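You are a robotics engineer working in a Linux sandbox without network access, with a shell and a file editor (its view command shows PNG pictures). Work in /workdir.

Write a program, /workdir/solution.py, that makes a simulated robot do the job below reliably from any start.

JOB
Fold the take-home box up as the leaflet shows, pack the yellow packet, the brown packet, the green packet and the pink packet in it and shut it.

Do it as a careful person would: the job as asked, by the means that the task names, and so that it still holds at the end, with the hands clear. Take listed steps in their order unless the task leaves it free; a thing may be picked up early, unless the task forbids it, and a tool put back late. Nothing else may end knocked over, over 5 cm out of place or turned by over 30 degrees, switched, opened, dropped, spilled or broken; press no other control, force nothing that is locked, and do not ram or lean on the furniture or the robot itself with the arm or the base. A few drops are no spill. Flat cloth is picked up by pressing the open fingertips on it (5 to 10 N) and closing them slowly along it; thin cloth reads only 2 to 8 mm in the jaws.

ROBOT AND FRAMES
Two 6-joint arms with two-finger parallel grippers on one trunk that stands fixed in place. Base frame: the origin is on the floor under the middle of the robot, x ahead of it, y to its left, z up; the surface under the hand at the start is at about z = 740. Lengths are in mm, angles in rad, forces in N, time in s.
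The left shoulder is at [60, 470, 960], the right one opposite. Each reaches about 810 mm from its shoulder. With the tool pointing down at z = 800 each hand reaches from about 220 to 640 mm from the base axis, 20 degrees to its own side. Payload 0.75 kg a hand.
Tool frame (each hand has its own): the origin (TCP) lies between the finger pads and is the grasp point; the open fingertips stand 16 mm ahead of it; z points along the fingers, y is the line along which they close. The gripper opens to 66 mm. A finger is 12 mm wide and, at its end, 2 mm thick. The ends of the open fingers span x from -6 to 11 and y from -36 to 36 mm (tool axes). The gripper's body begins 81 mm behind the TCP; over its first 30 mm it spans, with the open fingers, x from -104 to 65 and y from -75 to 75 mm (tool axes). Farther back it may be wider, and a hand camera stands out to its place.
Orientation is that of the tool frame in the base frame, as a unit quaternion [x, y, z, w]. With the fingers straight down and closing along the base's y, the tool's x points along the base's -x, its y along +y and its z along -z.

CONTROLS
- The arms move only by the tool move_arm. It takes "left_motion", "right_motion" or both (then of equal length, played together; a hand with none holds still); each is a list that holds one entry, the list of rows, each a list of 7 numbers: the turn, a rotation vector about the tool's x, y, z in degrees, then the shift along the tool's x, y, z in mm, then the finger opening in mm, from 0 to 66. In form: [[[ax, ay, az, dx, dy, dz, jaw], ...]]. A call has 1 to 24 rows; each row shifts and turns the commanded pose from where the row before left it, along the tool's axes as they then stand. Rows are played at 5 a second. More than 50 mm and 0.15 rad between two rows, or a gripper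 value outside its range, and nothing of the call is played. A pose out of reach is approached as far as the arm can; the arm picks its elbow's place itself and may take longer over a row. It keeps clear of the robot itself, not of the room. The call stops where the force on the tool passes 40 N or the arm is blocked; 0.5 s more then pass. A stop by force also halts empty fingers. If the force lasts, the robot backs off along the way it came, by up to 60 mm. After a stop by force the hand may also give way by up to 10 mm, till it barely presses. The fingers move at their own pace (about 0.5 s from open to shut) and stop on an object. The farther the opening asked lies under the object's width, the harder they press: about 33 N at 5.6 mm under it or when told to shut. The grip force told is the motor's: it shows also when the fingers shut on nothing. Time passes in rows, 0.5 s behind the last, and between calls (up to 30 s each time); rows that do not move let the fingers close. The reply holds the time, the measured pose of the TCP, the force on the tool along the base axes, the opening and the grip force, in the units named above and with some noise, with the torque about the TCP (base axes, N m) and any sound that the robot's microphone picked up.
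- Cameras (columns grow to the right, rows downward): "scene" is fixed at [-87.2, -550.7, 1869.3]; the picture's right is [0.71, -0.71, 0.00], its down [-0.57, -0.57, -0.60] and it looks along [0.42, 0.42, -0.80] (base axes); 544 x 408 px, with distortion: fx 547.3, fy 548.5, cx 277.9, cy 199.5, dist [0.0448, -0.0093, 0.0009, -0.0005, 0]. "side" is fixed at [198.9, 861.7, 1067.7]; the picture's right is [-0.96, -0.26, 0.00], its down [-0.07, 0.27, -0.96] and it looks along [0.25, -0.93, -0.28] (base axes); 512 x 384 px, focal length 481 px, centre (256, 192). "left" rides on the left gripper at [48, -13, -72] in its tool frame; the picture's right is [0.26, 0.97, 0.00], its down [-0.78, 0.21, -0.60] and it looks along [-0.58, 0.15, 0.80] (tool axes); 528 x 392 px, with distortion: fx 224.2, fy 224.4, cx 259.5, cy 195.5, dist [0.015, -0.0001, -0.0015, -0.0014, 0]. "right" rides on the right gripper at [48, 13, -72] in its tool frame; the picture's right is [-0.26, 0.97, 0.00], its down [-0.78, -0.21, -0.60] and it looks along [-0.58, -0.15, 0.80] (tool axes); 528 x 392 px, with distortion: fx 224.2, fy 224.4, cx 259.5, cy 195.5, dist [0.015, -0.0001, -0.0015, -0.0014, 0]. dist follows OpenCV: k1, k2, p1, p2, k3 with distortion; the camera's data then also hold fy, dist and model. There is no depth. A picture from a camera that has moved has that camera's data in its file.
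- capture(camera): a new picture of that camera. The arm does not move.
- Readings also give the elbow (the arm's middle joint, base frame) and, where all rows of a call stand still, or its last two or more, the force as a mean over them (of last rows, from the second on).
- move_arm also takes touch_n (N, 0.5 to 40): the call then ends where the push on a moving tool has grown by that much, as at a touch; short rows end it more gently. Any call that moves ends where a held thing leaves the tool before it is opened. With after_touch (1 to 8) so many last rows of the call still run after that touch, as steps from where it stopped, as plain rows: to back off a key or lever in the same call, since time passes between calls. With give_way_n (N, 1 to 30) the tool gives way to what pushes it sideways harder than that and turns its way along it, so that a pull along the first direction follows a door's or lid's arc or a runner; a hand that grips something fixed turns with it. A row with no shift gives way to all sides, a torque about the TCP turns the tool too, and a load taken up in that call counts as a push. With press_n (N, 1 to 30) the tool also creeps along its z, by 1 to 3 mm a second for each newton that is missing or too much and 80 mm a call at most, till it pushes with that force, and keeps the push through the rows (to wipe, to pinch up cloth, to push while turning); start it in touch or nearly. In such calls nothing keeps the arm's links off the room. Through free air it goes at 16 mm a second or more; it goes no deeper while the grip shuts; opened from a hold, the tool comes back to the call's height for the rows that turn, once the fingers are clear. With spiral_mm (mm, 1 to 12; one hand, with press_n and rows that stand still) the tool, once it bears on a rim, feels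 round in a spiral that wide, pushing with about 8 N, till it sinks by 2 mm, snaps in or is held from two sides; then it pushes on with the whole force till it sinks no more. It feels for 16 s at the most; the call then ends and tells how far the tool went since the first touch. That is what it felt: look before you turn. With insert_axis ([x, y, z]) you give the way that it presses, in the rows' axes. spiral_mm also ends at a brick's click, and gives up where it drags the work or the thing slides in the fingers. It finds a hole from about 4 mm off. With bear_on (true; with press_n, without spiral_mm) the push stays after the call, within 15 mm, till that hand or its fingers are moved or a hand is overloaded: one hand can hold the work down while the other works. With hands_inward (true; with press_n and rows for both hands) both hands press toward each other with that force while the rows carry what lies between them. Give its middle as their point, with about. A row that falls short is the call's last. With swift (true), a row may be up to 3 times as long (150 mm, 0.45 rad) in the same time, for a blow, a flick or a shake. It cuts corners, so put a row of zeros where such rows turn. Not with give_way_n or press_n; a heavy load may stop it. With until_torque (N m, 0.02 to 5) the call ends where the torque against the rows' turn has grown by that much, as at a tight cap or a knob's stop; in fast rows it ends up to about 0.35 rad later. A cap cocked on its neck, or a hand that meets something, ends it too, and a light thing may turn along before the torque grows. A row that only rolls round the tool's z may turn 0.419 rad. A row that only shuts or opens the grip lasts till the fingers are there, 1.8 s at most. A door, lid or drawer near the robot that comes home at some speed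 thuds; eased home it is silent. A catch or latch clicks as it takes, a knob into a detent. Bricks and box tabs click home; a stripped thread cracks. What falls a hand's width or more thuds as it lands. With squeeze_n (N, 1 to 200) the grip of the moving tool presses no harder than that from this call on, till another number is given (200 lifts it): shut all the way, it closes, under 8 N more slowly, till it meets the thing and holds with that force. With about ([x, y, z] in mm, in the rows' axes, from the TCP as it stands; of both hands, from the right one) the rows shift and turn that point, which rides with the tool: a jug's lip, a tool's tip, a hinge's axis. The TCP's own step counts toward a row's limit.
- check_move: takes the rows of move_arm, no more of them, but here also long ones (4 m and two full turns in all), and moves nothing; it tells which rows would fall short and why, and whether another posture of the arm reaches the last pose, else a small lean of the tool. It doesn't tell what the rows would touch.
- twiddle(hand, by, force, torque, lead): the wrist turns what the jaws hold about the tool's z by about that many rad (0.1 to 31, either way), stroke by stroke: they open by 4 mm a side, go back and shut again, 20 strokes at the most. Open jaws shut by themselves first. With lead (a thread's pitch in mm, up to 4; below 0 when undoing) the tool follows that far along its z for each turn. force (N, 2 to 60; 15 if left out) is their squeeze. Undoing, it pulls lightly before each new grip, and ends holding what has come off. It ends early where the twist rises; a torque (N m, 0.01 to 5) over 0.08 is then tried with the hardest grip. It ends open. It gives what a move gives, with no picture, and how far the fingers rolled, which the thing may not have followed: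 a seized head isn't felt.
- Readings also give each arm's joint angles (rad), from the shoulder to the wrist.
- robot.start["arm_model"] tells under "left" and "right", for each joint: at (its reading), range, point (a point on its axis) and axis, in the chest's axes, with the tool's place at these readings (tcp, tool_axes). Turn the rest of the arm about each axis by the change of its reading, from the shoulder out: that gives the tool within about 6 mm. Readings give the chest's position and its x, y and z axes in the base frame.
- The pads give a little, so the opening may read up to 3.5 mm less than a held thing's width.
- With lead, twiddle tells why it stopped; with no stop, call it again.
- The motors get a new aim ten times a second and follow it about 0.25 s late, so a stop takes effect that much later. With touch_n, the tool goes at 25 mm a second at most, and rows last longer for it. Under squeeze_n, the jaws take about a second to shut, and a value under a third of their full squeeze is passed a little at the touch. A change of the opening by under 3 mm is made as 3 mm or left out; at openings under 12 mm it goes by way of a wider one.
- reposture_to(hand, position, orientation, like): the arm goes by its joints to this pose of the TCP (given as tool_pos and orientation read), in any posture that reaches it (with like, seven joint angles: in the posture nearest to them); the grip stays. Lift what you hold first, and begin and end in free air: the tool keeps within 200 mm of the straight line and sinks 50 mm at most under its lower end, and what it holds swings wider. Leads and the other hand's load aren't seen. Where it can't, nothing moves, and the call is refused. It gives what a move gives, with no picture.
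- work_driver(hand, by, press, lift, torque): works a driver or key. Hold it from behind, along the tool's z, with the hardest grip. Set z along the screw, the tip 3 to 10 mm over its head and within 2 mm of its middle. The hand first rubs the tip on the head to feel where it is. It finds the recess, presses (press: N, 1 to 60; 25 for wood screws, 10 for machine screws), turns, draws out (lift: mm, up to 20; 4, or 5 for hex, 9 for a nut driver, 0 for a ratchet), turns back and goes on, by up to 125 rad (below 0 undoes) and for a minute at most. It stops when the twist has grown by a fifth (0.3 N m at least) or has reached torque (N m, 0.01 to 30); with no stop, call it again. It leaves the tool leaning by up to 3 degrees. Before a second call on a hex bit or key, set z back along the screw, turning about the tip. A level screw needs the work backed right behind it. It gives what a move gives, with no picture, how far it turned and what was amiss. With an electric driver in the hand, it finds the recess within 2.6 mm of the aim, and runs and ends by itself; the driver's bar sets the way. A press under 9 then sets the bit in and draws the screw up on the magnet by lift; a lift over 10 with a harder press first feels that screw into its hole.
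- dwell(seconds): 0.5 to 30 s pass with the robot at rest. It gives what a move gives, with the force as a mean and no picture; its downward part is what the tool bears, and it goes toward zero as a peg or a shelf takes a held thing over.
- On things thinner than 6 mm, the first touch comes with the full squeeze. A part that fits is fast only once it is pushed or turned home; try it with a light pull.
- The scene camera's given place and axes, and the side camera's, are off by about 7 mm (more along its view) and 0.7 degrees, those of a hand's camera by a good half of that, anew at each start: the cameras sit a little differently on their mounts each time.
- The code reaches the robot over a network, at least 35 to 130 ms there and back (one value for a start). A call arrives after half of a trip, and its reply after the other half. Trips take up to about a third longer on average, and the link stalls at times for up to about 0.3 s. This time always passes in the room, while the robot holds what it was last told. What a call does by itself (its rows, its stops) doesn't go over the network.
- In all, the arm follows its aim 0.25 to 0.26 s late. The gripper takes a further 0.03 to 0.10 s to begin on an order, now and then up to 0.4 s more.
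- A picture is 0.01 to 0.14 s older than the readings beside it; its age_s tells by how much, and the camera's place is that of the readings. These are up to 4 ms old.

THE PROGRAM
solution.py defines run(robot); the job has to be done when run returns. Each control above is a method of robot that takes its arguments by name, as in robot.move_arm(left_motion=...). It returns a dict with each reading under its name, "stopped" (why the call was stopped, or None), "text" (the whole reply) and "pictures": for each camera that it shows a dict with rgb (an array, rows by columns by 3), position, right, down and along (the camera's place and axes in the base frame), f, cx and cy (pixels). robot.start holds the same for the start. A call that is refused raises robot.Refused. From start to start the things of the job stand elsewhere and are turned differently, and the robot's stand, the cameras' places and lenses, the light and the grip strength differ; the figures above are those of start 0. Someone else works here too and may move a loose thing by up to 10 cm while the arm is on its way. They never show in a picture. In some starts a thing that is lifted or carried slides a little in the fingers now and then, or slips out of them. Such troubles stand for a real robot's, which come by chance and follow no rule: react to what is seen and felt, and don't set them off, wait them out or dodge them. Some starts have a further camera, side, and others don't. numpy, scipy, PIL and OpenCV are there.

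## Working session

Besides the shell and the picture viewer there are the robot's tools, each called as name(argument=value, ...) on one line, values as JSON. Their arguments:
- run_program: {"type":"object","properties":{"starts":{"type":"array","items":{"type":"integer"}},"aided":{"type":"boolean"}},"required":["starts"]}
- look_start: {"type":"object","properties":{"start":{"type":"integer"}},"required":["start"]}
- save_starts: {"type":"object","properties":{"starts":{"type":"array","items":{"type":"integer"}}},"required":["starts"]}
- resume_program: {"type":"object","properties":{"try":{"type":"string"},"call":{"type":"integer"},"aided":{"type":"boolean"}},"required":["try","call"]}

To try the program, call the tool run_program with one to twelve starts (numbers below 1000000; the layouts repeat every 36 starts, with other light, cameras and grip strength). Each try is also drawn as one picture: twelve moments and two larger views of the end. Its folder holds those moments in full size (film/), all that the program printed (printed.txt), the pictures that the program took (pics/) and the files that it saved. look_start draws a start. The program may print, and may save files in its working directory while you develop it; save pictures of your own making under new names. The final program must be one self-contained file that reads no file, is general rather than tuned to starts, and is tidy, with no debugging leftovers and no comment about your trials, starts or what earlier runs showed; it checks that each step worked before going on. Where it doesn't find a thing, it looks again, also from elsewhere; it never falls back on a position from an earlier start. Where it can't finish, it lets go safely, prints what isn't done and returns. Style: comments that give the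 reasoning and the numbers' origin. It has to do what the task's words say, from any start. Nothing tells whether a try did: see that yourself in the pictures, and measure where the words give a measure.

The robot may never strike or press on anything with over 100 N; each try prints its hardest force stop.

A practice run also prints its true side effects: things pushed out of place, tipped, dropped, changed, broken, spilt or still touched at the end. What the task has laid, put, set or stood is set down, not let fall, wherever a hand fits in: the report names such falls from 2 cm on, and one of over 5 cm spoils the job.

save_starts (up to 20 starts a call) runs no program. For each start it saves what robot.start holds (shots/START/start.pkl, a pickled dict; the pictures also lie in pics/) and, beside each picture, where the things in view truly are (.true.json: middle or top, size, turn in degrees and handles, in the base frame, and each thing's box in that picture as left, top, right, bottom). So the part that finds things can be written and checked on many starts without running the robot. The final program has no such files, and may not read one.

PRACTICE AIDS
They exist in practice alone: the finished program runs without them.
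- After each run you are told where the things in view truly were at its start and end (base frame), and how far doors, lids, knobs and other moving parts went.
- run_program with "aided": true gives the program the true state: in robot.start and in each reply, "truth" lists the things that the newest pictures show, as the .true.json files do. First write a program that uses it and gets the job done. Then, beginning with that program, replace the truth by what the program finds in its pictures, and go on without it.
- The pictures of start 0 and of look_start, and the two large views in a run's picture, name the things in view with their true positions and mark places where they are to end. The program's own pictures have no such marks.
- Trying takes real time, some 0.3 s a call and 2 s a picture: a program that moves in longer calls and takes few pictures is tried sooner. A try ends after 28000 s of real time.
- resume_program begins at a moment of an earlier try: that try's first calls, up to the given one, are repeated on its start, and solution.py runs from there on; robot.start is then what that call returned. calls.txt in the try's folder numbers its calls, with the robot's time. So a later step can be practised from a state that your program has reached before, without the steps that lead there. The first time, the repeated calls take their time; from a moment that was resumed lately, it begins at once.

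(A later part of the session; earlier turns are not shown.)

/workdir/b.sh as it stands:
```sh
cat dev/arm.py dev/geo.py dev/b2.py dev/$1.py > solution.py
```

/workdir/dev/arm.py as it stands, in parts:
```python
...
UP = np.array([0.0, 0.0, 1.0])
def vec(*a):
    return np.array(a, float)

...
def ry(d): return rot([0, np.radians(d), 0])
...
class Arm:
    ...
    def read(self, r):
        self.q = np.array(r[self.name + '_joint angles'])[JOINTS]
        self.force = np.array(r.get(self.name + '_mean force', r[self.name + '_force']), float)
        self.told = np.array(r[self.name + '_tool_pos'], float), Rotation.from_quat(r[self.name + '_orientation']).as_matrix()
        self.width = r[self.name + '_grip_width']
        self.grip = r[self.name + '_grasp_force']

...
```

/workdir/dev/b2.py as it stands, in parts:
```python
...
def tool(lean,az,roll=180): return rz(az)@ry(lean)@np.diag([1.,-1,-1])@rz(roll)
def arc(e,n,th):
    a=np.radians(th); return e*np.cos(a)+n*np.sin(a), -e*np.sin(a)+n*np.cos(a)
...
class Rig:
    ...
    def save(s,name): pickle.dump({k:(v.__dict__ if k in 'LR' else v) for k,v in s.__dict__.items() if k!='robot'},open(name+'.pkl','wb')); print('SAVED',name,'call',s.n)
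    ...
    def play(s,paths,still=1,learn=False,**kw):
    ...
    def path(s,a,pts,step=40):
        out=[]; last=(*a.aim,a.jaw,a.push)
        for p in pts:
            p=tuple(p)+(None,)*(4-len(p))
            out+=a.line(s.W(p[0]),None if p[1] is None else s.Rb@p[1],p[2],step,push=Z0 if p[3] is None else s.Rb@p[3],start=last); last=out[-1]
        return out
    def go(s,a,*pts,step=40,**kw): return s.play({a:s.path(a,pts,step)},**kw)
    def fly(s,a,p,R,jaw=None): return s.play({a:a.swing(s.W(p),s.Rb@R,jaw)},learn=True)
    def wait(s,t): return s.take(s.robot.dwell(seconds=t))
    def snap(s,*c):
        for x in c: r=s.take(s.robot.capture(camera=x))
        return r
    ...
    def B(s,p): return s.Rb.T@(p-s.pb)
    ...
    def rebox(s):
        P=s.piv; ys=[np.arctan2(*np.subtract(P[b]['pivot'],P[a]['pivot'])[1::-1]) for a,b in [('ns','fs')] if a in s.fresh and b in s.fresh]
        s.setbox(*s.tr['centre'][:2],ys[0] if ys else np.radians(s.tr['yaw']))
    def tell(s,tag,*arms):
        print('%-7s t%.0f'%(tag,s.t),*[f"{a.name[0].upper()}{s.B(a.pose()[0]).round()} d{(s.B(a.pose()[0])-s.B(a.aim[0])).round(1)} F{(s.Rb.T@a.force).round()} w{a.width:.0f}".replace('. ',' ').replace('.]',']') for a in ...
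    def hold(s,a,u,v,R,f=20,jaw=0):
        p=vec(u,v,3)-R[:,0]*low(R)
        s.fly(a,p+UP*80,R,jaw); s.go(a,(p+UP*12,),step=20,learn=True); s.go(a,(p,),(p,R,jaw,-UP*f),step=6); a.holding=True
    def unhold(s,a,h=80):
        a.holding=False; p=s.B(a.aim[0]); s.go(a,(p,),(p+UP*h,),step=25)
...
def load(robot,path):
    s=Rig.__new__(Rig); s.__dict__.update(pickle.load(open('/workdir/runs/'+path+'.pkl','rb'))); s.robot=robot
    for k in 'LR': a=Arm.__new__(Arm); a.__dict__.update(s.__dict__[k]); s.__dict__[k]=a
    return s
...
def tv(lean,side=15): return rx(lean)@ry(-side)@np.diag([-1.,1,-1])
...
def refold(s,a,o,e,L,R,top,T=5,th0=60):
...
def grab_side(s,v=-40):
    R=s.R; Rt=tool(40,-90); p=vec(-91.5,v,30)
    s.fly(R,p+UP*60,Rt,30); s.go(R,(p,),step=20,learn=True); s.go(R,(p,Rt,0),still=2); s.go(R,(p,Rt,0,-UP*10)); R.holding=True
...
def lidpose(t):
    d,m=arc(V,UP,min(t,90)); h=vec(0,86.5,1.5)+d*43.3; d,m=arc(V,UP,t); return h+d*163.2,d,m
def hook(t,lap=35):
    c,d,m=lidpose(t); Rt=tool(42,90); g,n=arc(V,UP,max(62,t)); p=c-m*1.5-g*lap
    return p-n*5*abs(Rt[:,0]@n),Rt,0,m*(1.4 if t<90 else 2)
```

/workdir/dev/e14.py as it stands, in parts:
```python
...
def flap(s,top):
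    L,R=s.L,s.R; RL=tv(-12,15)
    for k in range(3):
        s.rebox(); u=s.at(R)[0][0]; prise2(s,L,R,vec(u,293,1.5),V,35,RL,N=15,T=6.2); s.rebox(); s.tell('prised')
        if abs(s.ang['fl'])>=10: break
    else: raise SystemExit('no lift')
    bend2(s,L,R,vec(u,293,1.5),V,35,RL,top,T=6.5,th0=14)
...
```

```bash
cd /workdir; cat dev/e14.py; echo ------; cat dev/e15.py; echo -----; tail -30 runs/043_start20/printed.txt
```

```text
def shift(s,x,y,yaw):
    L,R=s.L,s.R; Rt=tv(12,12); p=vec(0,-83,30)
    s.go(R,(p+UP*40,tv(0,12),26),(p,),step=20,learn=True); s.go(R,(p,None,0),still=2)
    s.unhold(L,90); s.fly(L,vec(0,200,150),tool(15,100))
    s.setbox(x,y,yaw); s.go(R,(p,tv(0,12),0),step=15,still=2); s.go(R,(p,None,26),still=1); s.go(R,(p+UP*70,)); s.snap('scene'); s.rebox(); s.tell('shifted')
def wing(s,sg,top):
    L,R=s.L,s.R; e=U*sg; RL=ry(7*sg)@tool(15 if sg<0 else 30,90); key='fwg' if sg>0 else 'nw'
    for k in range(3):
        s.rebox(); v=s.at(R)[0][1]+17; prise2(s,L,R,vec(86.8*sg,v,1.5),e,34.2,RL,N=15,T=6.2); s.rebox(); s.tell('prised')
        if abs(s.ang[key])>=10: break
    else: raise SystemExit('no lift')
    bend2(s,L,R,vec(86.8*sg,v+18,1.5),e,34.2,RL,top,T=6.5,th0=14)
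def flap(s,top):
    L,R=s.L,s.R; RL=tv(-12,15)
    for k in range(3):
        s.rebox(); u=s.at(R)[0][0]; prise2(s,L,R,vec(u,293,1.5),V,35,RL,N=15,T=6.2); s.rebox(); s.tell('prised')
        if abs(s.ang['fl'])>=10: break
    else: raise SystemExit('no lift')
    bend2(s,L,R,vec(u,293,1.5),V,35,RL,top,T=6.5,th0=14)
def run(robot):
    s=load(robot,'039_start20/d'); L,R=s.L,s.R; s.strict=True
    s.go(R,(vec(0,-81,60),tv(0,10),0),learn=True); s.go(R,(vec(0,-81,48),),(vec(0,-81,46),None,0,-UP*18),step=5,still=2); s.tell('seat',R); s.go(R,(vec(0,-82,70),))
    shift(s,392,-70,0); s.save('e')
    s.hold(R,0,200,tool(36,-92),f=20); s.snap('scene','left')
    wing(s,1,135); s.save('w1'); wing(s,-1,135); s.save('w2'); flap(s,163); s.snap('scene'); s.tell('end'); s.save('f')
------
def run(robot):
    s=load(robot,'040_start20/f'); L,R=s.L,s.R; s.show=('bw','lid','nw','fwg','fl','nbe','fbe')
    refold(s,L,vec(-86.8,240,1.5),-U,34.2,ry(-7)@tool(15,90),154)
    s.fly(L,vec(0,300,120),tv(0,10)); s.unhold(R,110); grab_side(s); lid_up(s); s.snap('scene'); s.tell('rest')
    p,Rt=hook(12)[:2]; s.fly(L,p+V*70+UP*90,Rt,0); s.go(L,(p+V*40+UP*3,),(p+V*5,),step=25,learn=True); s.tell('under',L); s.save('g0')
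    s.go(L,*[hook(t) for t in range(14,40,4)]); s.tell('38',L)
    s.go(L,*[hook(t) for t in range(44,111,6)]); s.wait(2); s.tell('110',L); s.snap('scene')
    s.go(L,*[hook(t)[:3] for t in (95,80,70,60,50)]); s.tell('rest',L); s.snap('scene'); s.save('g')
    s.go(L,*[hook(t) for t in range(50,111,10)]); s.tell('110',L)
    for t in (120,130,140,148): s.go(L,hook(t-5),hook(t)); s.tell(str(t),L)
    s.snap('scene'); s.save('h')
    R.holding=False; p=s.B(R.aim[0]); s.go(R,(p,None,16),still=1); s.go(R,(p+vec(0,-25,25),),(p+vec(-30,-120,60),)); s.tell('R off',L); s.snap('scene')
    for t in (158,164,170,175,180): s.go(L,hook(t-3),hook(t)); s.tell(str(t),L)
    p,Rt,j,f=hook(180); s.go(L,(p,Rt,j,-UP*8),still=4); s.tell('press',L); s.snap('scene'); s.save('i')
    s.go(L,(p+UP*5,),(p+UP*20,),step=10); s.tell('free',L); s.wait(10); s.snap('scene','right','left'); s.tell('later',L)
-----
over 154 t410 L[-57 240  15] d[-0.6  0  -0.3] F[-4  3  6] w16 box 393 -70 742 1/0 nbe=85 fbe=85 nw=156 fwg=87 fl=96
rest    t412 L[-88 238  72] d[ 1.3 -2  -0.4] F[ 3 -2 -3] w16 box 393 -70 742 1/0 nbe=85 fbe=84 nw=89 fwg=87 fl=96
flap    t429 L[  1 292  22] d[0.6 0.5 0.2] F[ 5 -2  0] w2 box 394 -68 742 0/0 nbe=85 nw=89 fwg=87 fl=97
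top     t434 L[ -1 223 154] d[-1  -1.8  0.3] F[-4  7 -1] w2 box 394 -69 743 0/1 nbe=85 bw=33 lid=13 nw=89 fwg=87 fl=97
rest    t438 L[ -9 254 126] d[-1.5 -1.2  2.3] F[-0  1 -2] w40 box 394 -69 742 0/0 nbe=85 bw=8 lid=-1 nw=89 fwg=87 fl=96
rest    t438 box 394 -69 742 0/0 nbe=85 bw=8 lid=-1 nw=89 fwg=87 fl=96
under   t445 L[  2 287   8] d[ 1.9  5.6 -1.5] F[-3  9  4] w0 box 395 -70 742 0/0 nbe=85 bw=8 lid=-2 nw=89 fwg=87 fl=96
SAVED g0 call 237
38      t447 L[ -3 234  95] d[-2.8 -3.8  1.2] F[-0  1 -3] w0 box 396 -72 742 -1/0 nbe=85 bw=30 lid=10 nw=89 fwg=87 fl=96
110     t453 L[ -6  42 169] d[-5.6 -4.2  2 ] F[-3  5  1] w0 box 396 -72 742 -1/0 nbe=90 bw=91 lid=20 nw=89 fwg=87 fl=96
rest    t455 L[ -3 204 125] d[-2.8 -4.2 -0.5] F[2 0 2] w0 box 396 -72 742 -1/0 nbe=86 fbe=86 bw=44 lid=7 nw=89 fwg=87 fl=96
SAVED g call 243
110     t457 L[ -6  42 168] d[-6.3 -4.6  1.9] F[-3  6  2] w0 box 396 -72 742 -1/0 nbe=90 fbe=90 bw=91 lid=20 nw=89 fwg=87 fl=96
120     t458 L[ -6  21 158] d[-5.6 -3.8  0.8] F[-4  6  1] w0 box 395 -72 741 -1/0 nbe=90 fbe=90 bw=91 lid=30 nw=89 fwg=87 fl=96
130     t460 L[ -7   2 145] d[-6.9 -3.5  0.3] F[-3  5  1] w0 box 395 -72 742 -1/0 nbe=90 fbe=90 bw=91 lid=39 nw=89 fwg=87 fl=96
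140     t461 L[ -6 -14 129] d[-6.5 -3.2  0 ] F[-3  6  1] w0 box 395 -72 741 -1/0 nbe=90 bw=91 lid=49 nw=89 fwg=87 fl=96
148     t462 L[ -6 -23 115] d[-5.8 -2   0.7] F[-5  6  1] w0 box 395 -72 742 -1/0 nbe=90 bw=91 lid=57 nw=89 fwg=88 fl=96
SAVED h call 249
R off   t465 L[ -5 -24 116] d[-4.9 -2.9  1.2] F[-2  4  1] w0 box 396 -74 741 1/0 nbe=90 fbe=90 bw=91 lid=56 nw=89 fwg=88 fl=96
158     t466 L[ -6 -35  98] d[-5.7 -3.5  2.5] F[-3  5  2] w0 box 395 -75 741 1/0 nbe=90 fbe=90 bw=91 lid=66 nw=89 fwg=88 fl=96
164     t467 L[ -5 -39  85] d[-5.1 -3   1.8] F[-3  7  2] w0 box 395 -76 741 1/0 nbe=90 fbe=90 bw=91 lid=72 nw=89 fwg=88 fl=96
170     t468 L[ -5 -42  72] d[-5.3 -2.8  1.1] F[-3  4  3] w0 box 395 -76 741 1/0 nbe=90 fbe=90 bw=91 lid=78 nw=89 fwg=88 fl=96
175     t470 L[ -5 -43  61] d[-5.3 -2.3  0.4] F[-3  5  2] w0 box 395 -76 741 1/0 nbe=90 fbe=90 bw=91 lid=84 nw=89 fwg=88 fl=96
180     t471 L[ -5 -44  51] d[-4.9 -2.3  1 ] F[-4  6  3] w0 box 394 -76 741 1/0 nbe=90 fbe=90 bw=91 lid=89 nw=89 fwg=88 fl=96
press   t472 L[ -5 -41  45] d[-5.4  0.9 -4.6] F[ 1 -1  8] w0 box 394 -75 741 1/0 nbe=90 fbe=90 bw=90 lid=93 nw=89 fwg=88 fl=95
SAVED i call 259
free    t474 L[ -4 -44  71] d[-3.9 -2.1  1.5] F[-0  2 -1] w0 box 395 -77 741 1/0 nbe=89 bw=87 lid=83 nw=89 fwg=88 fl=95
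later   t484 L[ -3 -46  78] d[-2.6 -4.4  8.8] F[ 0 -0 -2] w0 box 395 -77 741 1/0 nbe=89 bw=86 lid=81 nw=89 fwg=88 fl=95
```

View /workdir/start0/pics/000_scene.png

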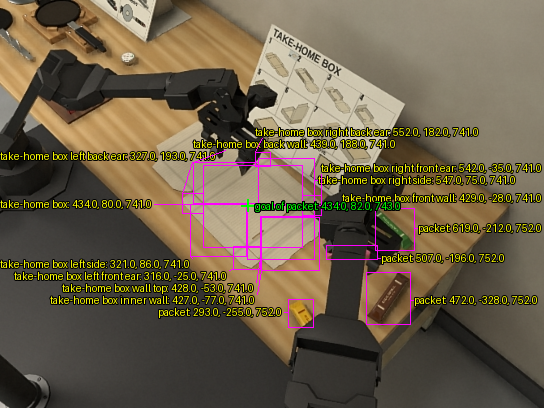

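```bash
cd /workdir; ls runs/043_start20 runs/043_start20/pics runs/043_start20/film; ls v | head -50; python3 -c "
import json
d=json.load(open('shots/20/pics/000_scene.true.json')) if __import__('os').path.exists('shots/20/pics/000_scene.true.json') else None
import glob; print(glob.glob('shots/20/*'), glob.glob('shots/20/*/*'))
print(json.dumps(d)[:6000])
"
```

```text
runs/043_start20:
calls.txt
film
film.png
g.pkl
g0.pkl
h.pkl
i.pkl
pics
printed.txt
solution.py

runs/043_start20/film:
00_399s.png
01_400s.png
02_422s.png
03_438s.png
04_453s.png
05_455s.png
06_455s.png
07_462s.png
08_465s.png
09_472s.png
10_485s.png
11_485s.png

runs/043_start20/pics:
259_scene.json
259_scene.png
280_scene.json
280_scene.png
286_scene.json
286_scene.png
288_scene.json
288_scene.png
294_scene.json
294_scene.png
297_scene.json
297_scene.png
304_scene.json
304_scene.png
307_scene.json
307_scene.png
308_right.json
308_right.png
309_left.json
309_left.png
cal.pkl
fits.pkl
left.png
m.png
m0.png
m1.png
m2.png
rect.pkl
right.png
scene.png
side.png
['shots/20/start.pkl', 'shots/20/pics'] ['shots/20/pics/000_scene.png', 'shots/20/pics/000_left.json', 'shots/20/pics/000_left.png', 'shots/20/pics/000_side.true.json', 'shots/20/pics/000_scene.json', 'shots/20/pics/000_scene.true.json', 'shots/20/pics/000_right.true.json', 'shots/20/pics/000_right.png', 'shots/20/pics/000_left.true.json', 'shots/20/pics/000_side.json', 'shots/20/pics/000_right.json', 'shots/20/pics/000_side.png']
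{"time_s": 0.0, "things": [{"name": "take-home box", "centre": [392.0, 44.0, 741.0], "size": [183.0, 173.0, 3.0], "yaw": 4.0, "tilt": 0, "foot_top_z": [740.0, 743.0], "box": [228, 203, 357, 287]}, {"name": "packet", "centre": [287.0, -279.0, 752.0], "size": [136.0, 30.0, 24.0], "yaw": 111.0, "tilt": 0, "foot_top_z": [740.0, 764.0], "box": [243, 135, 292, 161]}, {"name": "take-home box inside", "top": [392.0, 46.0, 743.0], "size": [156.0, 136.0], "yaw": 4.0}, {"name": "packet", "centre": [634.0, -286.0, 752.0], "size": [136.0, 30.0, 24.0], "yaw": 125.0, "tilt": 0, "foot_top_z": [740.0, 764.0], "box": [101, 169, 153, 195]}, {"name": "packet", "centre": [405.0, -251.0, 752.0], "size": [136.0, 30.0, 24.0], "yaw": 139.0, "tilt": 0, "foot_top_z": [740.0, 764.0], "box": [196, 155, 256, 174]}, {"name": "packet", "centre": [524.0, -243.0, 752.0], "size": [136.0, 30.0, 24.0], "yaw": -102.0, "tilt": 0, "foot_top_z": [740.0, 764.0], "box": [168, 162, 189, 198]}, {"name": "take-home box left side", "centre": [279.0, 36.0, 741.0], "moves": "turns", "axis": [-0.07, 1.0, 0.0], "pivot": [301.0, 38.0, 741.0], "now": 0.0, "shut_open": [90.0, 0.0], "box": [307, 197, 374, 249]}, {"name": "take-home box back wall", "centre": [385.0, 152.0, 741.0], "moves": "turns", "axis": [1.0, 0.07, 0.0], "pivot": [387.0, 130.0, 741.0], "now": -0.0, "shut_open": [90.0, 0.0], "box": [273, 250, 371, 302]}, {"name": "take-home box left back ear", "centre": [272.0, 144.0, 741.0], "handles": [[280.0, 162.0, 741.0]], "moves": "turns", "axis": [1.0, 0.07, 0.0], "pivot": [273.0, 119.0, 741.0], "now": 0.0, "shut_open": [90.0, 0.0], "box": [356, 241, 386, 265]}, {"name": "take-home box inner wall", "centre": [403.0, -113.0, 741.0], "handles": [[404.0, -126.0, 741.0]], "moves": "turns", "axis": [-1.0, -0.07, 0.0], "pivot":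 [402.0, -92.0, 741.0], "now": 0.0, "shut_open": [90.0, 0.0], "box": [211, 182, 292, 217]}, {"name": "take-home box front wall", "centre": [400.0, -64.0, 741.0], "moves": "turns", "axis": [-1.0, -0.07, 0.0], "pivot": [398.0, -42.0, 741.0], "now": -0.0, "shut_open": [90.0, 0.0], "box": [218, 192, 305, 231]}, {"name": "take-home box left front ear", "centre": [287.0, -74.0, 741.0], "handles": [[297.0, -94.0, 741.0]], "moves": "turns", "axis": [-1.0, -0.07, 0.0], "pivot": [285.0, -47.0, 741.0], "now": -0.0, "shut_open": [90.0, 0.0], "box": [294, 187, 322, 203]}, {"name": "take-home box right side", "centre": [505.0, 52.0, 741.0], "moves": "turns", "axis": [0.07, -1.0, 0.0], "pivot": [484.0, 50.0, 741.0], "now": 0.0, "shut_open": [90.0, 0.0], "box": [209, 232, 271, 295]}, {"name": "take-home box wall top", "centre": [401.0, -89.0, 741.0], "moves": "turns", "axis": [-1.0, -0.07, 0.0], "pivot": [401.0, -85.0, 741.0], "now": -0.0, "shut_open": [90.0, 0.0], "box": [219, 191, 293, 218]}, {"name": "take-home box right back ear", "centre": [498.0, 159.0, 741.0], "handles": [[492.0, 177.0, 741.0]], "moves": "turns", "axis": [1.0, 0.07, 0.0], "pivot": [500.0, 135.0, 741.0], "now": 0.0, "shut_open": [90.0, 0.0], "box": [251, 285, 285, 311]}, {"name": "take-home box lid", "centre": [378.0, 255.0, 741.0], "moves": "turns", "axis": [1.0, 0.07, 0.0], "pivot": [384.0, 173.0, 741.0], "now": 0.0, "shut_open": [90.0, 0.0], "box": [288, 264, 435, 374]}]}
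```

View /workdir/runs/043_start20/film.png

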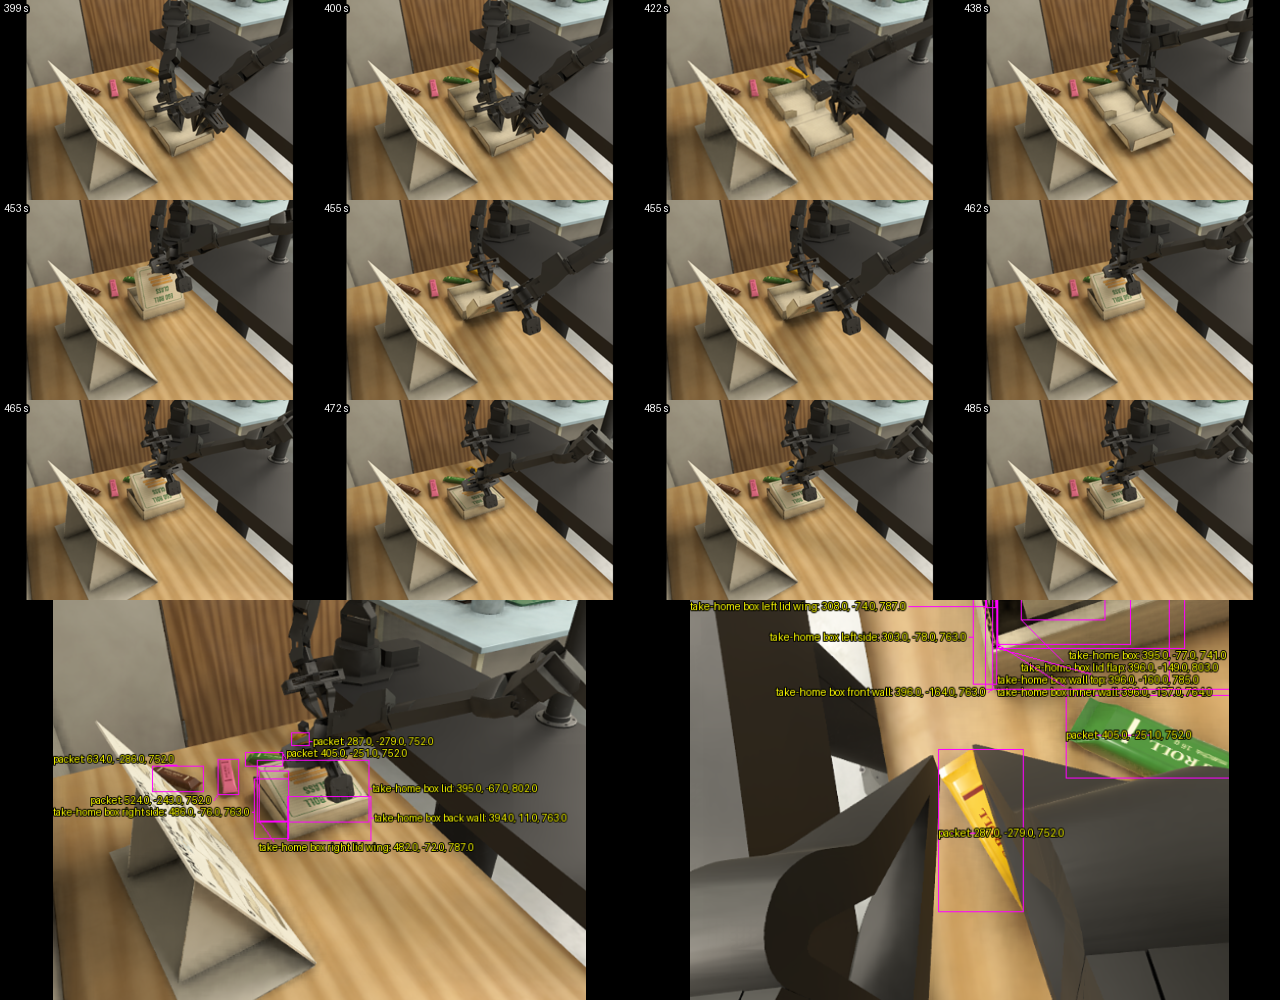

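```bash
cd /workdir; ls runs/*/pics | head -150 | tr '\n' ' '; ls runs; cat mont.py
```

```text
runs/003_start0/pics: 000_left.json 000_left.png 000_right.json 000_right.png 000_scene.json 000_scene.png 000_side.json 000_side.png 005_left.json 005_left.png 008_left.json 008_left.png 010_left.json 010_left.png 012_left.json 012_left.png 014_left.json 014_left.png 015_side.json 015_side.png  runs/004_start18/pics: 000_left.json 000_left.png 000_right.json 000_right.png 000_scene.json 000_scene.png 000_side.json 000_side.png 003_left.json 003_left.png 006_left.json 006_left.png 010_left.json 010_left.png 013_left.json 013_left.png 017_left.json 017_left.png 020_left.json 020_left.png 025_left.json 025_left.png 027_left.json 027_left.png 032_left.json 032_left.png 034_left.json 034_left.png 039_left.json 039_left.png 042_left.json 042_left.png 047_left.json 047_left.png 049_left.json 049_left.png 054_left.json 054_left.png 056_left.json 056_left.png 063_right.json 063_right.png 065_right.json 065_right.png 070_right.json 070_right.png 072_right.json 072_right.png 077_right.json 077_right.png 080_right.json 080_right.png 084_right.json 084_right.png 087_right.json 087_right.png 091_right.json 091_right.png 094_right.json 094_right.png 099_right.json 099_right.png 101_right.json 101_right.png 106_right.json 106_right.png 108_right.json 108_right.png 113_right.json 113_right.png 115_right.json 115_right.png  runs/004_start20/pics: 000_left.json 000_left.png 000_right.json 000_right.png 000_scene.json 000_scene.png 000_side.json 000_side.png 003_left.json 003_left.png 006_left.json 006_left.png 010_left.json 010_left.png 013_left.json 013_left.png 017_left.json 017_left.png 020_left.json 020_left.png 025_left.json 025_left.png 027_left.json 027_left.png 032_left.json 032_left.png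 034_left.json 034_left.png 039_left.json 039_left.png 041_left.json 041_left.png 047_left.json 047_left.png 049_left.json 049_left.png 054_left.json 054_left.png 056_left.json 056_left.png 063_right.json 063_right.png 065_right.json 065_right.png 070_right.json 070_right.png 072_right.json 072_right.png 077_right.json 077_right.png 079_right.json 079_right.png 084_right.json 003_start0
004_start18
004_start20
004_start3
005_start0
006_start20
007_start20
008_start20
009_start20
010_start20
011_start20
012_start20
013_start20
014_start20
015_start20
016_start20
017_start20
018_start20
019_start20
020_start20
021_start20
022_start20
023_start20
024_start20
025_start20
026_start20
027_start20
028_start20
029_start20
030_start20
031_start20
032_start20
033_start20
034_start20
035_start20
036_start20
037_start20
038_start20
039_start20
040_start20
041_start20
042_start20
043_start20
import sys
from PIL import Image, ImageDraw
import os
def mont(files,out,cols=3,scale=1.0,rot=True):
    ims=[]
    for f in files:
        im=Image.open(f).convert('RGB')
        if rot and (f.endswith('_left.png') or f.endswith('_right.png')): im=im.rotate(180)
        if scale!=1: im=im.resize((int(im.width*scale),int(im.height*scale)),Image.LANCZOS)
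        ImageDraw.Draw(im).text((3,3),os.path.basename(f),fill=(255,0,0))
        ims.append(im)
    w=max(i.width for i in ims);h=max(i.height for i in ims)
    cols=min(cols,len(ims))
    W=Image.new('RGB',(w*cols,h*((len(ims)+cols-1)//cols)))
    for k,i in enumerate(ims): W.paste(i,(w*(k%cols),h*(k//cols)))
    W.save(out)
if __name__=='__main__':
    mont(sys.argv[3:],'v/m.png',int(sys.argv[1]),float(sys.argv[2]))
```

```bash
cd /workdir; ls runs/003_start0/pics runs/005_start0/pics; python3 mont.py 2 1.4 runs/003_start0/pics/0{05,08,10,12}_left.png
```

```text
runs/003_start0/pics:
000_left.json
000_left.png
000_right.json
000_right.png
000_scene.json
000_scene.png
000_side.json
000_side.png
005_left.json
005_left.png
008_left.json
008_left.png
010_left.json
010_left.png
012_left.json
012_left.png
014_left.json
014_left.png
015_side.json
015_side.png

runs/005_start0/pics:
000_left.json
000_left.png
000_right.json
000_right.png
000_scene.json
000_scene.png
000_side.json
000_side.png
089_side.json
089_side.png
090_left.json
090_left.png
092_side.json
092_side.png
093_left.json
093_left.png
095_side.json
095_side.png
096_left.json
096_left.png
099_side.json
099_side.png
100_left.json
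100_left.png
102_side.json
102_side.png
103_left.json
103_left.png
```

View /workdir/v/m.png

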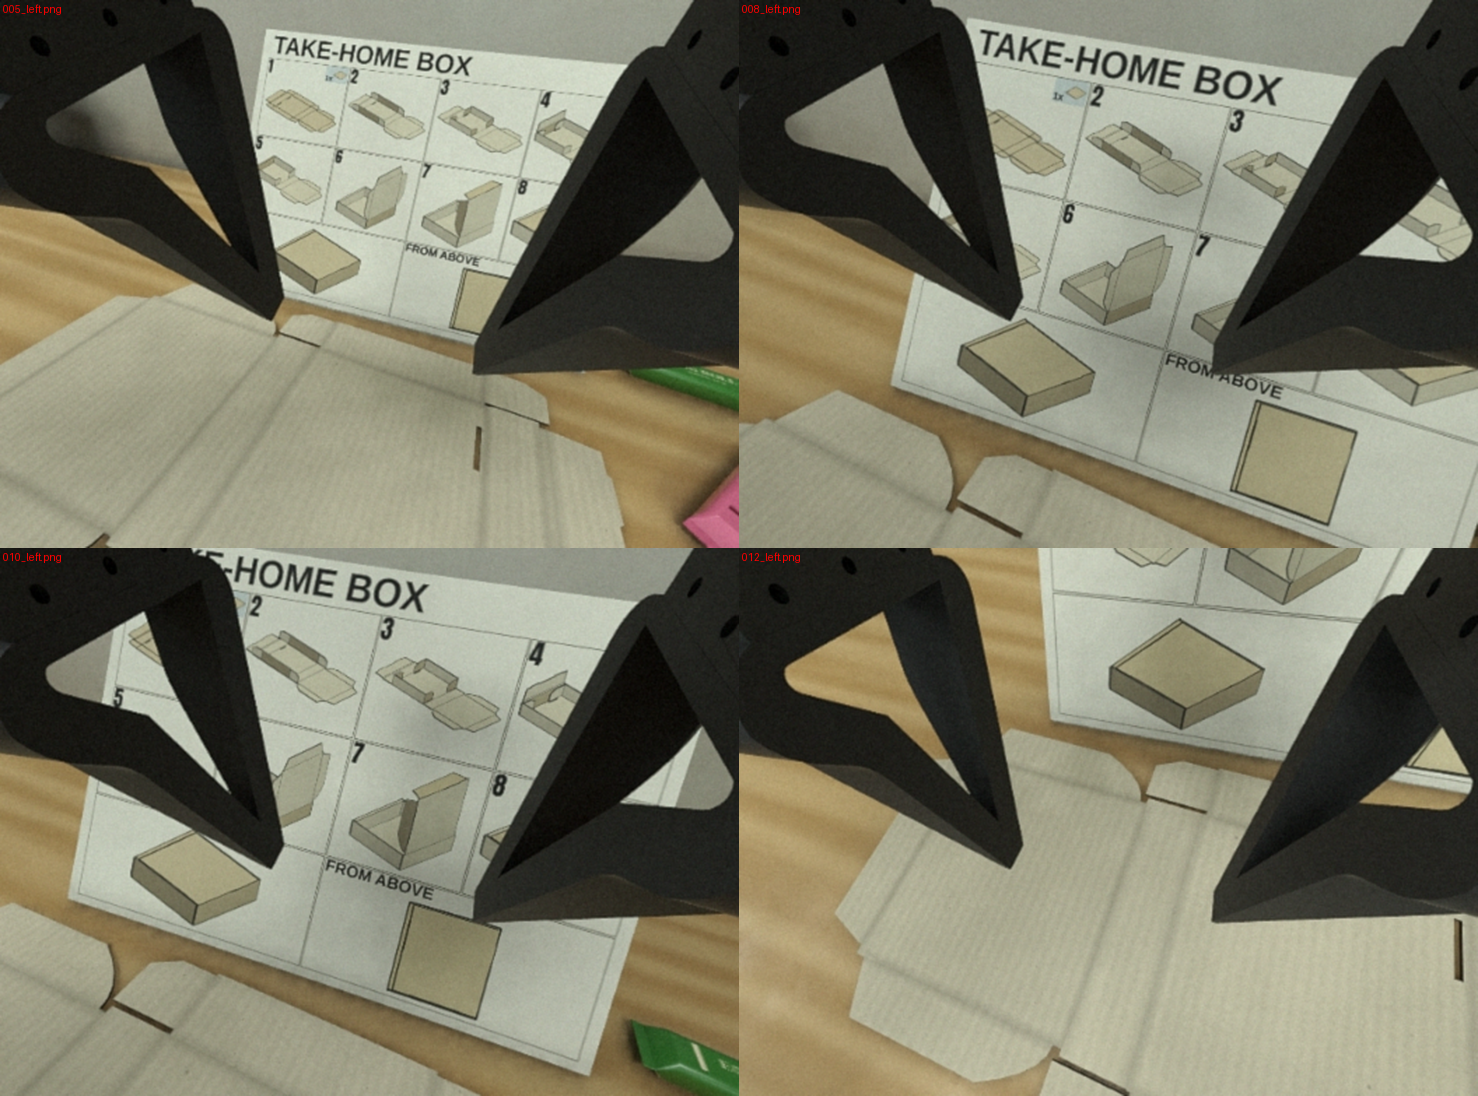

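```bash
cd /workdir; python3 - <<'E'
src=open('dev/e14.py').read()
src=src[:src.index('def run(')]
open('dev/b2.py','a').write(src)
E
cat > dev/e16.py <<'E'
def lid_up2(s,top=62,fl=55):
    L=s.L; o=vec(0,86.5,1.5)
    def at(th):
        d,m=arc(V,UP,th); lean=min(th+fl-90+5,8); f=arc(V,UP,90+lean)[0]
        return o+d*206.5+f*20,tv(lean,10),0,m*1.3*(th>0)
    p,Rt=at(0)[:2]; s.fly(L,p-Rt[:,2]*60,Rt,44); s.go(L,(p,),step=20,learn=True); s.go(L,(p,Rt,0),still=2); s.tell('flap',L)
    s.go(L,*[at(t) for t in np.linspace(0,top,12)[1:]]); s.wait(1.5); s.tell('top',L)
    s.go(L,*[at(t) for t in np.linspace(top,30,4)[1:]],still=0); p,Rt=at(30)[:2]; s.go(L,(p,Rt,40),still=2); s.go(L,(p-Rt[:,2]*45,)); s.tell('rest',L)
def run(robot):
    s=load(robot,'040_start20/w2'); L,R=s.L,s.R; s.show=('bw','lid','nw','fwg','fl','nbe','fbe')
    refold(s,L,vec(-86.8,240,1.5),-U,34.2,ry(-7)@tool(15,90),154)
    flap(s,95); s.snap('scene'); s.tell('flap'); s.save('f')
    s.fly(L,vec(0,300,120),tv(0,10)); s.unhold(R,110); s.hold(R,0,0,tool(38,-90),f=14); lid_up2(s); s.snap('scene'); s.tell('rest')
    p,Rt=hook(20)[:2]; s.fly(L,p+V*70+UP*70,Rt,0); s.go(L,(p+V*45-UP*10,),(p+V*5-UP*8,),step=25,learn=True); s.tell('under',L); s.save('g0')
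    s.go(L,*[hook(t) for t in range(20,111,6)]); s.wait(2); s.tell('110',L); s.snap('scene')
    s.go(L,*[hook(t)[:3] for t in (95,80,70,60,50,42)]); s.tell('rest',L); s.snap('scene')
    s.unhold(R,110); grab_side(s); s.rebox(); s.save('g')
    s.go(L,*[hook(t) for t in range(50,111,10)]); s.tell('110',L)
    for t in (130,148): s.go(L,hook(t-10,45),hook(t,70)); s.tell(str(t),L)
    R.holding=False; p=s.B(R.aim[0]); s.go(R,(p,None,16),still=1); s.go(R,(p+vec(0,-25,25),),(p+vec(-30,-120,60),)); s.snap('scene'); s.tell('R off',L); s.save('h')
E
sh b.sh e16
```

```text
(no output)
```

resume_program(try="040_start20", call=200, aided=true)

```text
start 20: the program ran to its end; ended at 466 s after 53 calls; force stops 0; side effects: take home box lid is still touched; picture: runs/044_start20/film.png
truly, at the start (base frame, mm): take-home box middle [392.0, 44.0, 741.0], turned 4.0 degrees; packet middle [287.0, -279.0, 752.0], turned 111.0 degrees; take-home box inside top [392.0, 46.0, 743.0], turned 4.0 degrees; packet middle [634.0, -286.0, 752.0], turned 125.0 degrees; packet middle [405.0, -251.0, 752.0], turned 139.0 degrees; packet middle [524.0, -243.0, 752.0], turned -102.0 degrees; take-home box left side middle [279.0, 36.0, 741.0], turned to 0.0 degrees (shut 90.0, open 0.0); take-home box back wall middle [385.0, 152.0, 741.0], turned to -0.0 degrees (shut 90.0, open 0.0); take-home box left back ear middle [272.0, 144.0, 741.0], turned to 0.0 degrees (shut 90.0, open 0.0); take-home box inner wall middle [403.0, -113.0, 741.0], turned to 0.0 degrees (shut 90.0, open 0.0); take-home box front wall middle [400.0, -64.0, 741.0], turned to -0.0 degrees (shut 90.0, open 0.0); take-home box left front ear middle [287.0, -74.0, 741.0], turned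 to -0.0 degrees (shut 90.0, open 0.0); take-home box right side middle [505.0, 52.0, 741.0], turned to 0.0 degrees (shut 90.0, open 0.0); take-home box wall top middle [401.0, -89.0, 741.0], turned to -0.0 degrees (shut 90.0, open 0.0); take-home box right back ear middle [498.0, 159.0, 741.0], turned to 0.0 degrees (shut 90.0, open 0.0); take-home box lid middle [378.0, 255.0, 741.0], turned to 0.0 degrees (shut 90.0, open 0.0)
truly, at the end (base frame, mm): take-home box middle [396.0, -79.0, 741.0], turned 3.0 degrees; packet middle [287.0, -279.0, 752.0], turned 111.0 degrees; packet middle [634.0, -286.0, 752.0], turned 125.0 degrees; packet middle [405.0, -251.0, 752.0], turned 139.0 degrees; packet middle [524.0, -243.0, 752.0], turned -102.0 degrees; take-home box lid middle [395.0, -57.0, 836.0], turned to 50.6 degrees (shut 90.0, open 0.0); take-home box right lid wing middle [484.0, -65.0, 825.0], turned to 87.3 degrees (shut 90.0, open 0.0); take-home box left lid wing middle [309.0, -73.0, 825.0], turned to 90.4 degrees (shut 90.0, open 0.0); take-home box back wall middle [392.0, 7.0, 763.0], turned to 90.6 degrees (shut 90.0, open 0.0); take-home box lid flap middle [399.0, -137.0, 884.0], turned to 46.6 degrees (shut 90.0, open 0.0); take-home box right back ear middle [460.0, 7.0, 763.0], turned to 90.0 degrees (shut 90.0, open 0.0); take-home box left back ear middle [325.0, 1.0, 763.0], turned to 90.0 degrees (shut 90.0, open 0.0); take-home box right side middle [488.0, -75.0, 763.0], turned to 90.0 degrees (shut 90.0, open 0.0); take-home box left side middle [305.0, -83.0, 763.0], turned to 90.0 degrees (shut 90.0, open 0.0); take-home box wall top middle [400.0, -163.0, 785.0], turned to 85.7 degrees (shut 90.0, open 0.0); take-home box inner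 wall middle [400.0, -159.0, 764.0], turned to 93.3 degrees (shut 90.0, open 0.0)
truly, parts that move: take-home box left side turns from 90 (shut) to 0 (open) degrees: 0 at the start, 0 to 90.1 on the way, 90 at the end; take-home box back wall turns from 90 (shut) to 0 (open) degrees: -0 at the start, -0.1 to 90.6 on the way, 90.6 at the end; take-home box left back ear turns from 90 (shut) to 0 (open) degrees: 0 at the start, 0 to 90 on the way, 90 at the end; take-home box inner wall turns from 90 (shut) to 0 (open) degrees: 0 at the start, 0 to 98.3 on the way, 93.3 at the end; take-home box front wall turns from 90 (shut) to 0 (open) degrees: -0 at the start, -0 to 89.6 on the way, 89.3 at the end; take-home box left front ear turns from 90 (shut) to 0 (open) degrees: -0 at the start, -0 to -0 on the way, -0 at the end; take-home box right side turns from 90 (shut) to 0 (open) degrees: 0 at the start, 0 to 90.1 on the way, 90 at the end; take-home box wall top turns from 90 (shut) to 0 (open) degrees: -0 at the start, -0 to 85.9 on the way, 85.7 at the end
over 155 t380 L[-57 240  14] d[-0.1 -0.5 -0.7] F[-1 -2  6] w16 box 393 -70 742 1/0 nbe=85 fbe=85 nw=156 fwg=87
rest    t382 L[-87 238  73] d[ 1.7 -1.7  1 ] F[ 3 -3 -2] w16 box 393 -70 742 1/0 nbe=85 fbe=85 nw=90 fwg=87
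load -0.2 t390 L[  3 293   9] d[-0.9 -2.7  0.6] F[-10  25  11] w66 box 393 -70 742 1/0 nbe=85 fbe=85 nw=90 fwg=87
   th 43 r -2.0lifted  t396 L[  3 285  32] d[-1  -3.7  1.3] F[-4 15  3] w66 box 393 -71 742 1/0 nbe=85 fbe=85 nw=90 fwg=87 fl=43
prised  t398 box 393 -71 742 1/0 nbe=85 fbe=85 nw=90 fwg=87 fl=18
53      t403 L[  2 283  31] d[ 2.8 -4.7  1.9] F[ 6  0 -5] w52 box 393 -71 742 1/0 nbe=85 fbe=85 nw=90 fwg=87 fl=63
over 108 t408 L[  1 278  32] d[ 2  -6.8  2.3] F[-2  6  1] w16 R[ -1 204   5] d[-1.7 -3.3 -0.8] F[-3 -8 22] w0 box 393 -71 742 1/0 nbe=85 fbe=85 nw=90 fwg=87 fl=107
rest    t410 L[ -0 297  72] d[ 0.7  1.7 -1.3] F[-1 -0 -4] w15 box 393 -71 742 1/0 nbe=85 fbe=85 nw=90 fwg=87 fl=59
flap    t410 box 393 -71 742 1/0 nbe=85 fbe=85 nw=90 fwg=87 fl=59
SAVED f call 221
flap    t427 L[ -2 302  18] d[-1.8 -0.8 -0.4] F[-6  1  3] w2 box 393 -70 741 1/0 nbe=85 fbe=84 fl=60
top     t432 L[  1 178 204] d[ 0.7 -2.7  0.4] F[-5  5 -5] w2 box 393 -71 741 0/0 nbe=87 fbe=87 bw=54 lid=10 fl=33
rest    t436 L[ -3 268 171] d[4.6 2.7 1.6] F[-1  1 -3] w40 box 393 -71 741 0/0 nbe=86 fbe=85 bw=19 fl=58
rest    t436 box 393 -71 741 0/0 nbe=86 fbe=85 bw=19 fl=58
under   t443 L[  0 272  30] d[ 0.1 -1.8  0.6] F[-3  1  2] w0 box 393 -71 741 0/0 nbe=86 fbe=85 bw=19 fl=58
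SAVED g0 call 237
110     t449 L[  4  48 167] d[3.5 1.8 0.4] F[-3  5  1] w0 box 393 -71 741 0/0 bw=91 lid=18 nw=90 fwg=87 fl=58
rest    t452 L[  1 229 106] d[0.9 0.4 0.8] F[ 1 -1  2] w0 box 393 -72 741 0/0 nbe=86 fbe=86 bw=40 lid=5 nw=90 fl=58
SAVED g call 247
110     t461 L[  1  48 165] d[ 1.5  1.7 -1.3] F[-2  4  1] w0 box 394 -70 742 0/0 nbe=90 bw=91 lid=18 nw=90 fwg=87 fl=58
130     t463 L[  0  30 118] d[0.1 1.4 0.6] F[2 0 3] w0 box 394 -71 741 0/0 fbe=90 bw=91 lid=37 nw=90 fwg=87 fl=58
148     t464 L[  3   8 106] d[ 2.7 -0.3  9.5] F[-0 -1  8] w0 box 394 -71 741 0/0 fbe=90 bw=91 lid=51 nw=90 fwg=87 fl=38
R off   t466 L[ 3 11 98] d[2.8 2.6 2 ] F[ 0 -1  3] w0 box 396 -79 741 3/0 nbe=90 fbe=90 bw=91 lid=51 nw=90 fwg=87 fl=47
SAVED h call 253
```

```bash
cd /workdir; python3 - <<'E'
src=open('dev/e16.py').read()
open('dev/b2.py','a').write(src[:src.index('def run(')])
E
cat > dev/e17.py <<'E'
def straddle(al,th,lam,f=0,reach=22):
    c,d,m=lidpose(180-al); g,n=arc(V,UP,180-al+th); lo=c+g*reach-n*1.5; Rt=tv(lam,10); y=arc(V,UP,lam)[0]
    jaw=((c-m*1.5-lo)@m)/(y@m)
    return lo+y*jaw/2,Rt,jaw,n*f+m*1.5
def run(robot):
    s=load(robot,'044_start20/g'); L,R=s.L,s.R; s.show=('bw','lid','nw','fwg','fl')
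    s.go(L,*[hook(t) for t in range(50,121,10)]); s.tell('120',L)
    R.holding=False; p=s.B(R.aim[0]); s.go(R,(p,None,16),still=1); s.go(R,(p+vec(0,-25,25),),(p+vec(-20,-110,60),)); s.tell('R off',L)
    s.go(L,*[hook(t,l) for t,l in[(125,48),(131,60),(138,70),(146,80),(155,88)]]); s.snap('scene'); s.rebox(); s.tell('155',L)
    p,Rt,j,_=straddle(24,58,12); print(p,j); s.fly(R,p-Rt[:,2]*50-V*20,Rt,j); s.go(R,(p-Rt[:,2]*15,),learn=True); s.go(R,straddle(24,58,12),straddle(20,58,15),step=8); s.tell('R on',R)
    p=s.B(L.aim[0]); Rl=tool(14,90); s.go(L,(p+vec(0,20,25),),(vec(0,110,80),Rl,40)); s.rebox()
    s.go(L,(vec(0,99,12),),step=20,learn=True); s.go(L,(vec(0,95,1),),(vec(0,95,0),Rl,40,-UP*20),step=5); L.holding=True; s.snap('scene'); s.tell('stop',L,R); s.save('h')
    hp=L.push.copy()
    s.play({R:s.path(R,[straddle(20-k*.5,58+k*7,15+k*3,k*1.6) for k in range(1,7)]),L:[(*L.aim,40,hp-s.Rb@V*k) for k in range(1,7)]},still=2); s.tell('in',L,R); s.save('i')
    for al in(15,13,11,9): s.go(R,straddle(al,100,35,9.6)); s.tell(str(al),L,R)
    s.snap('scene'); p,Rt,j,_=straddle(9,100,35)
    s.go(R,(p-V*4,Rt,j+8,-UP*2)); s.tell('eased',L,R)
    s.go(R,(p+UP*25-V*10,Rt,j+8)); s.wait(2); s.snap('scene'); s.tell('off',L,R)
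    Rt=tv(25,10); s.go(R,(vec(0,-62,95),Rt,0)); s.go(R,(vec(0,-62,47),),(vec(0,-62,46),Rt,0,-UP*10),step=6,still=3); s.tell('pressed',L,R)
    s.go(R,(vec(0,-62,50),),(vec(0,-70,110),),step=20); s.tell('R up',L,R); s.unhold(L,100); s.wait(15); s.snap('scene','right'); s.tell('later')
E
sh b.sh e17
```

```text
(no output)
```

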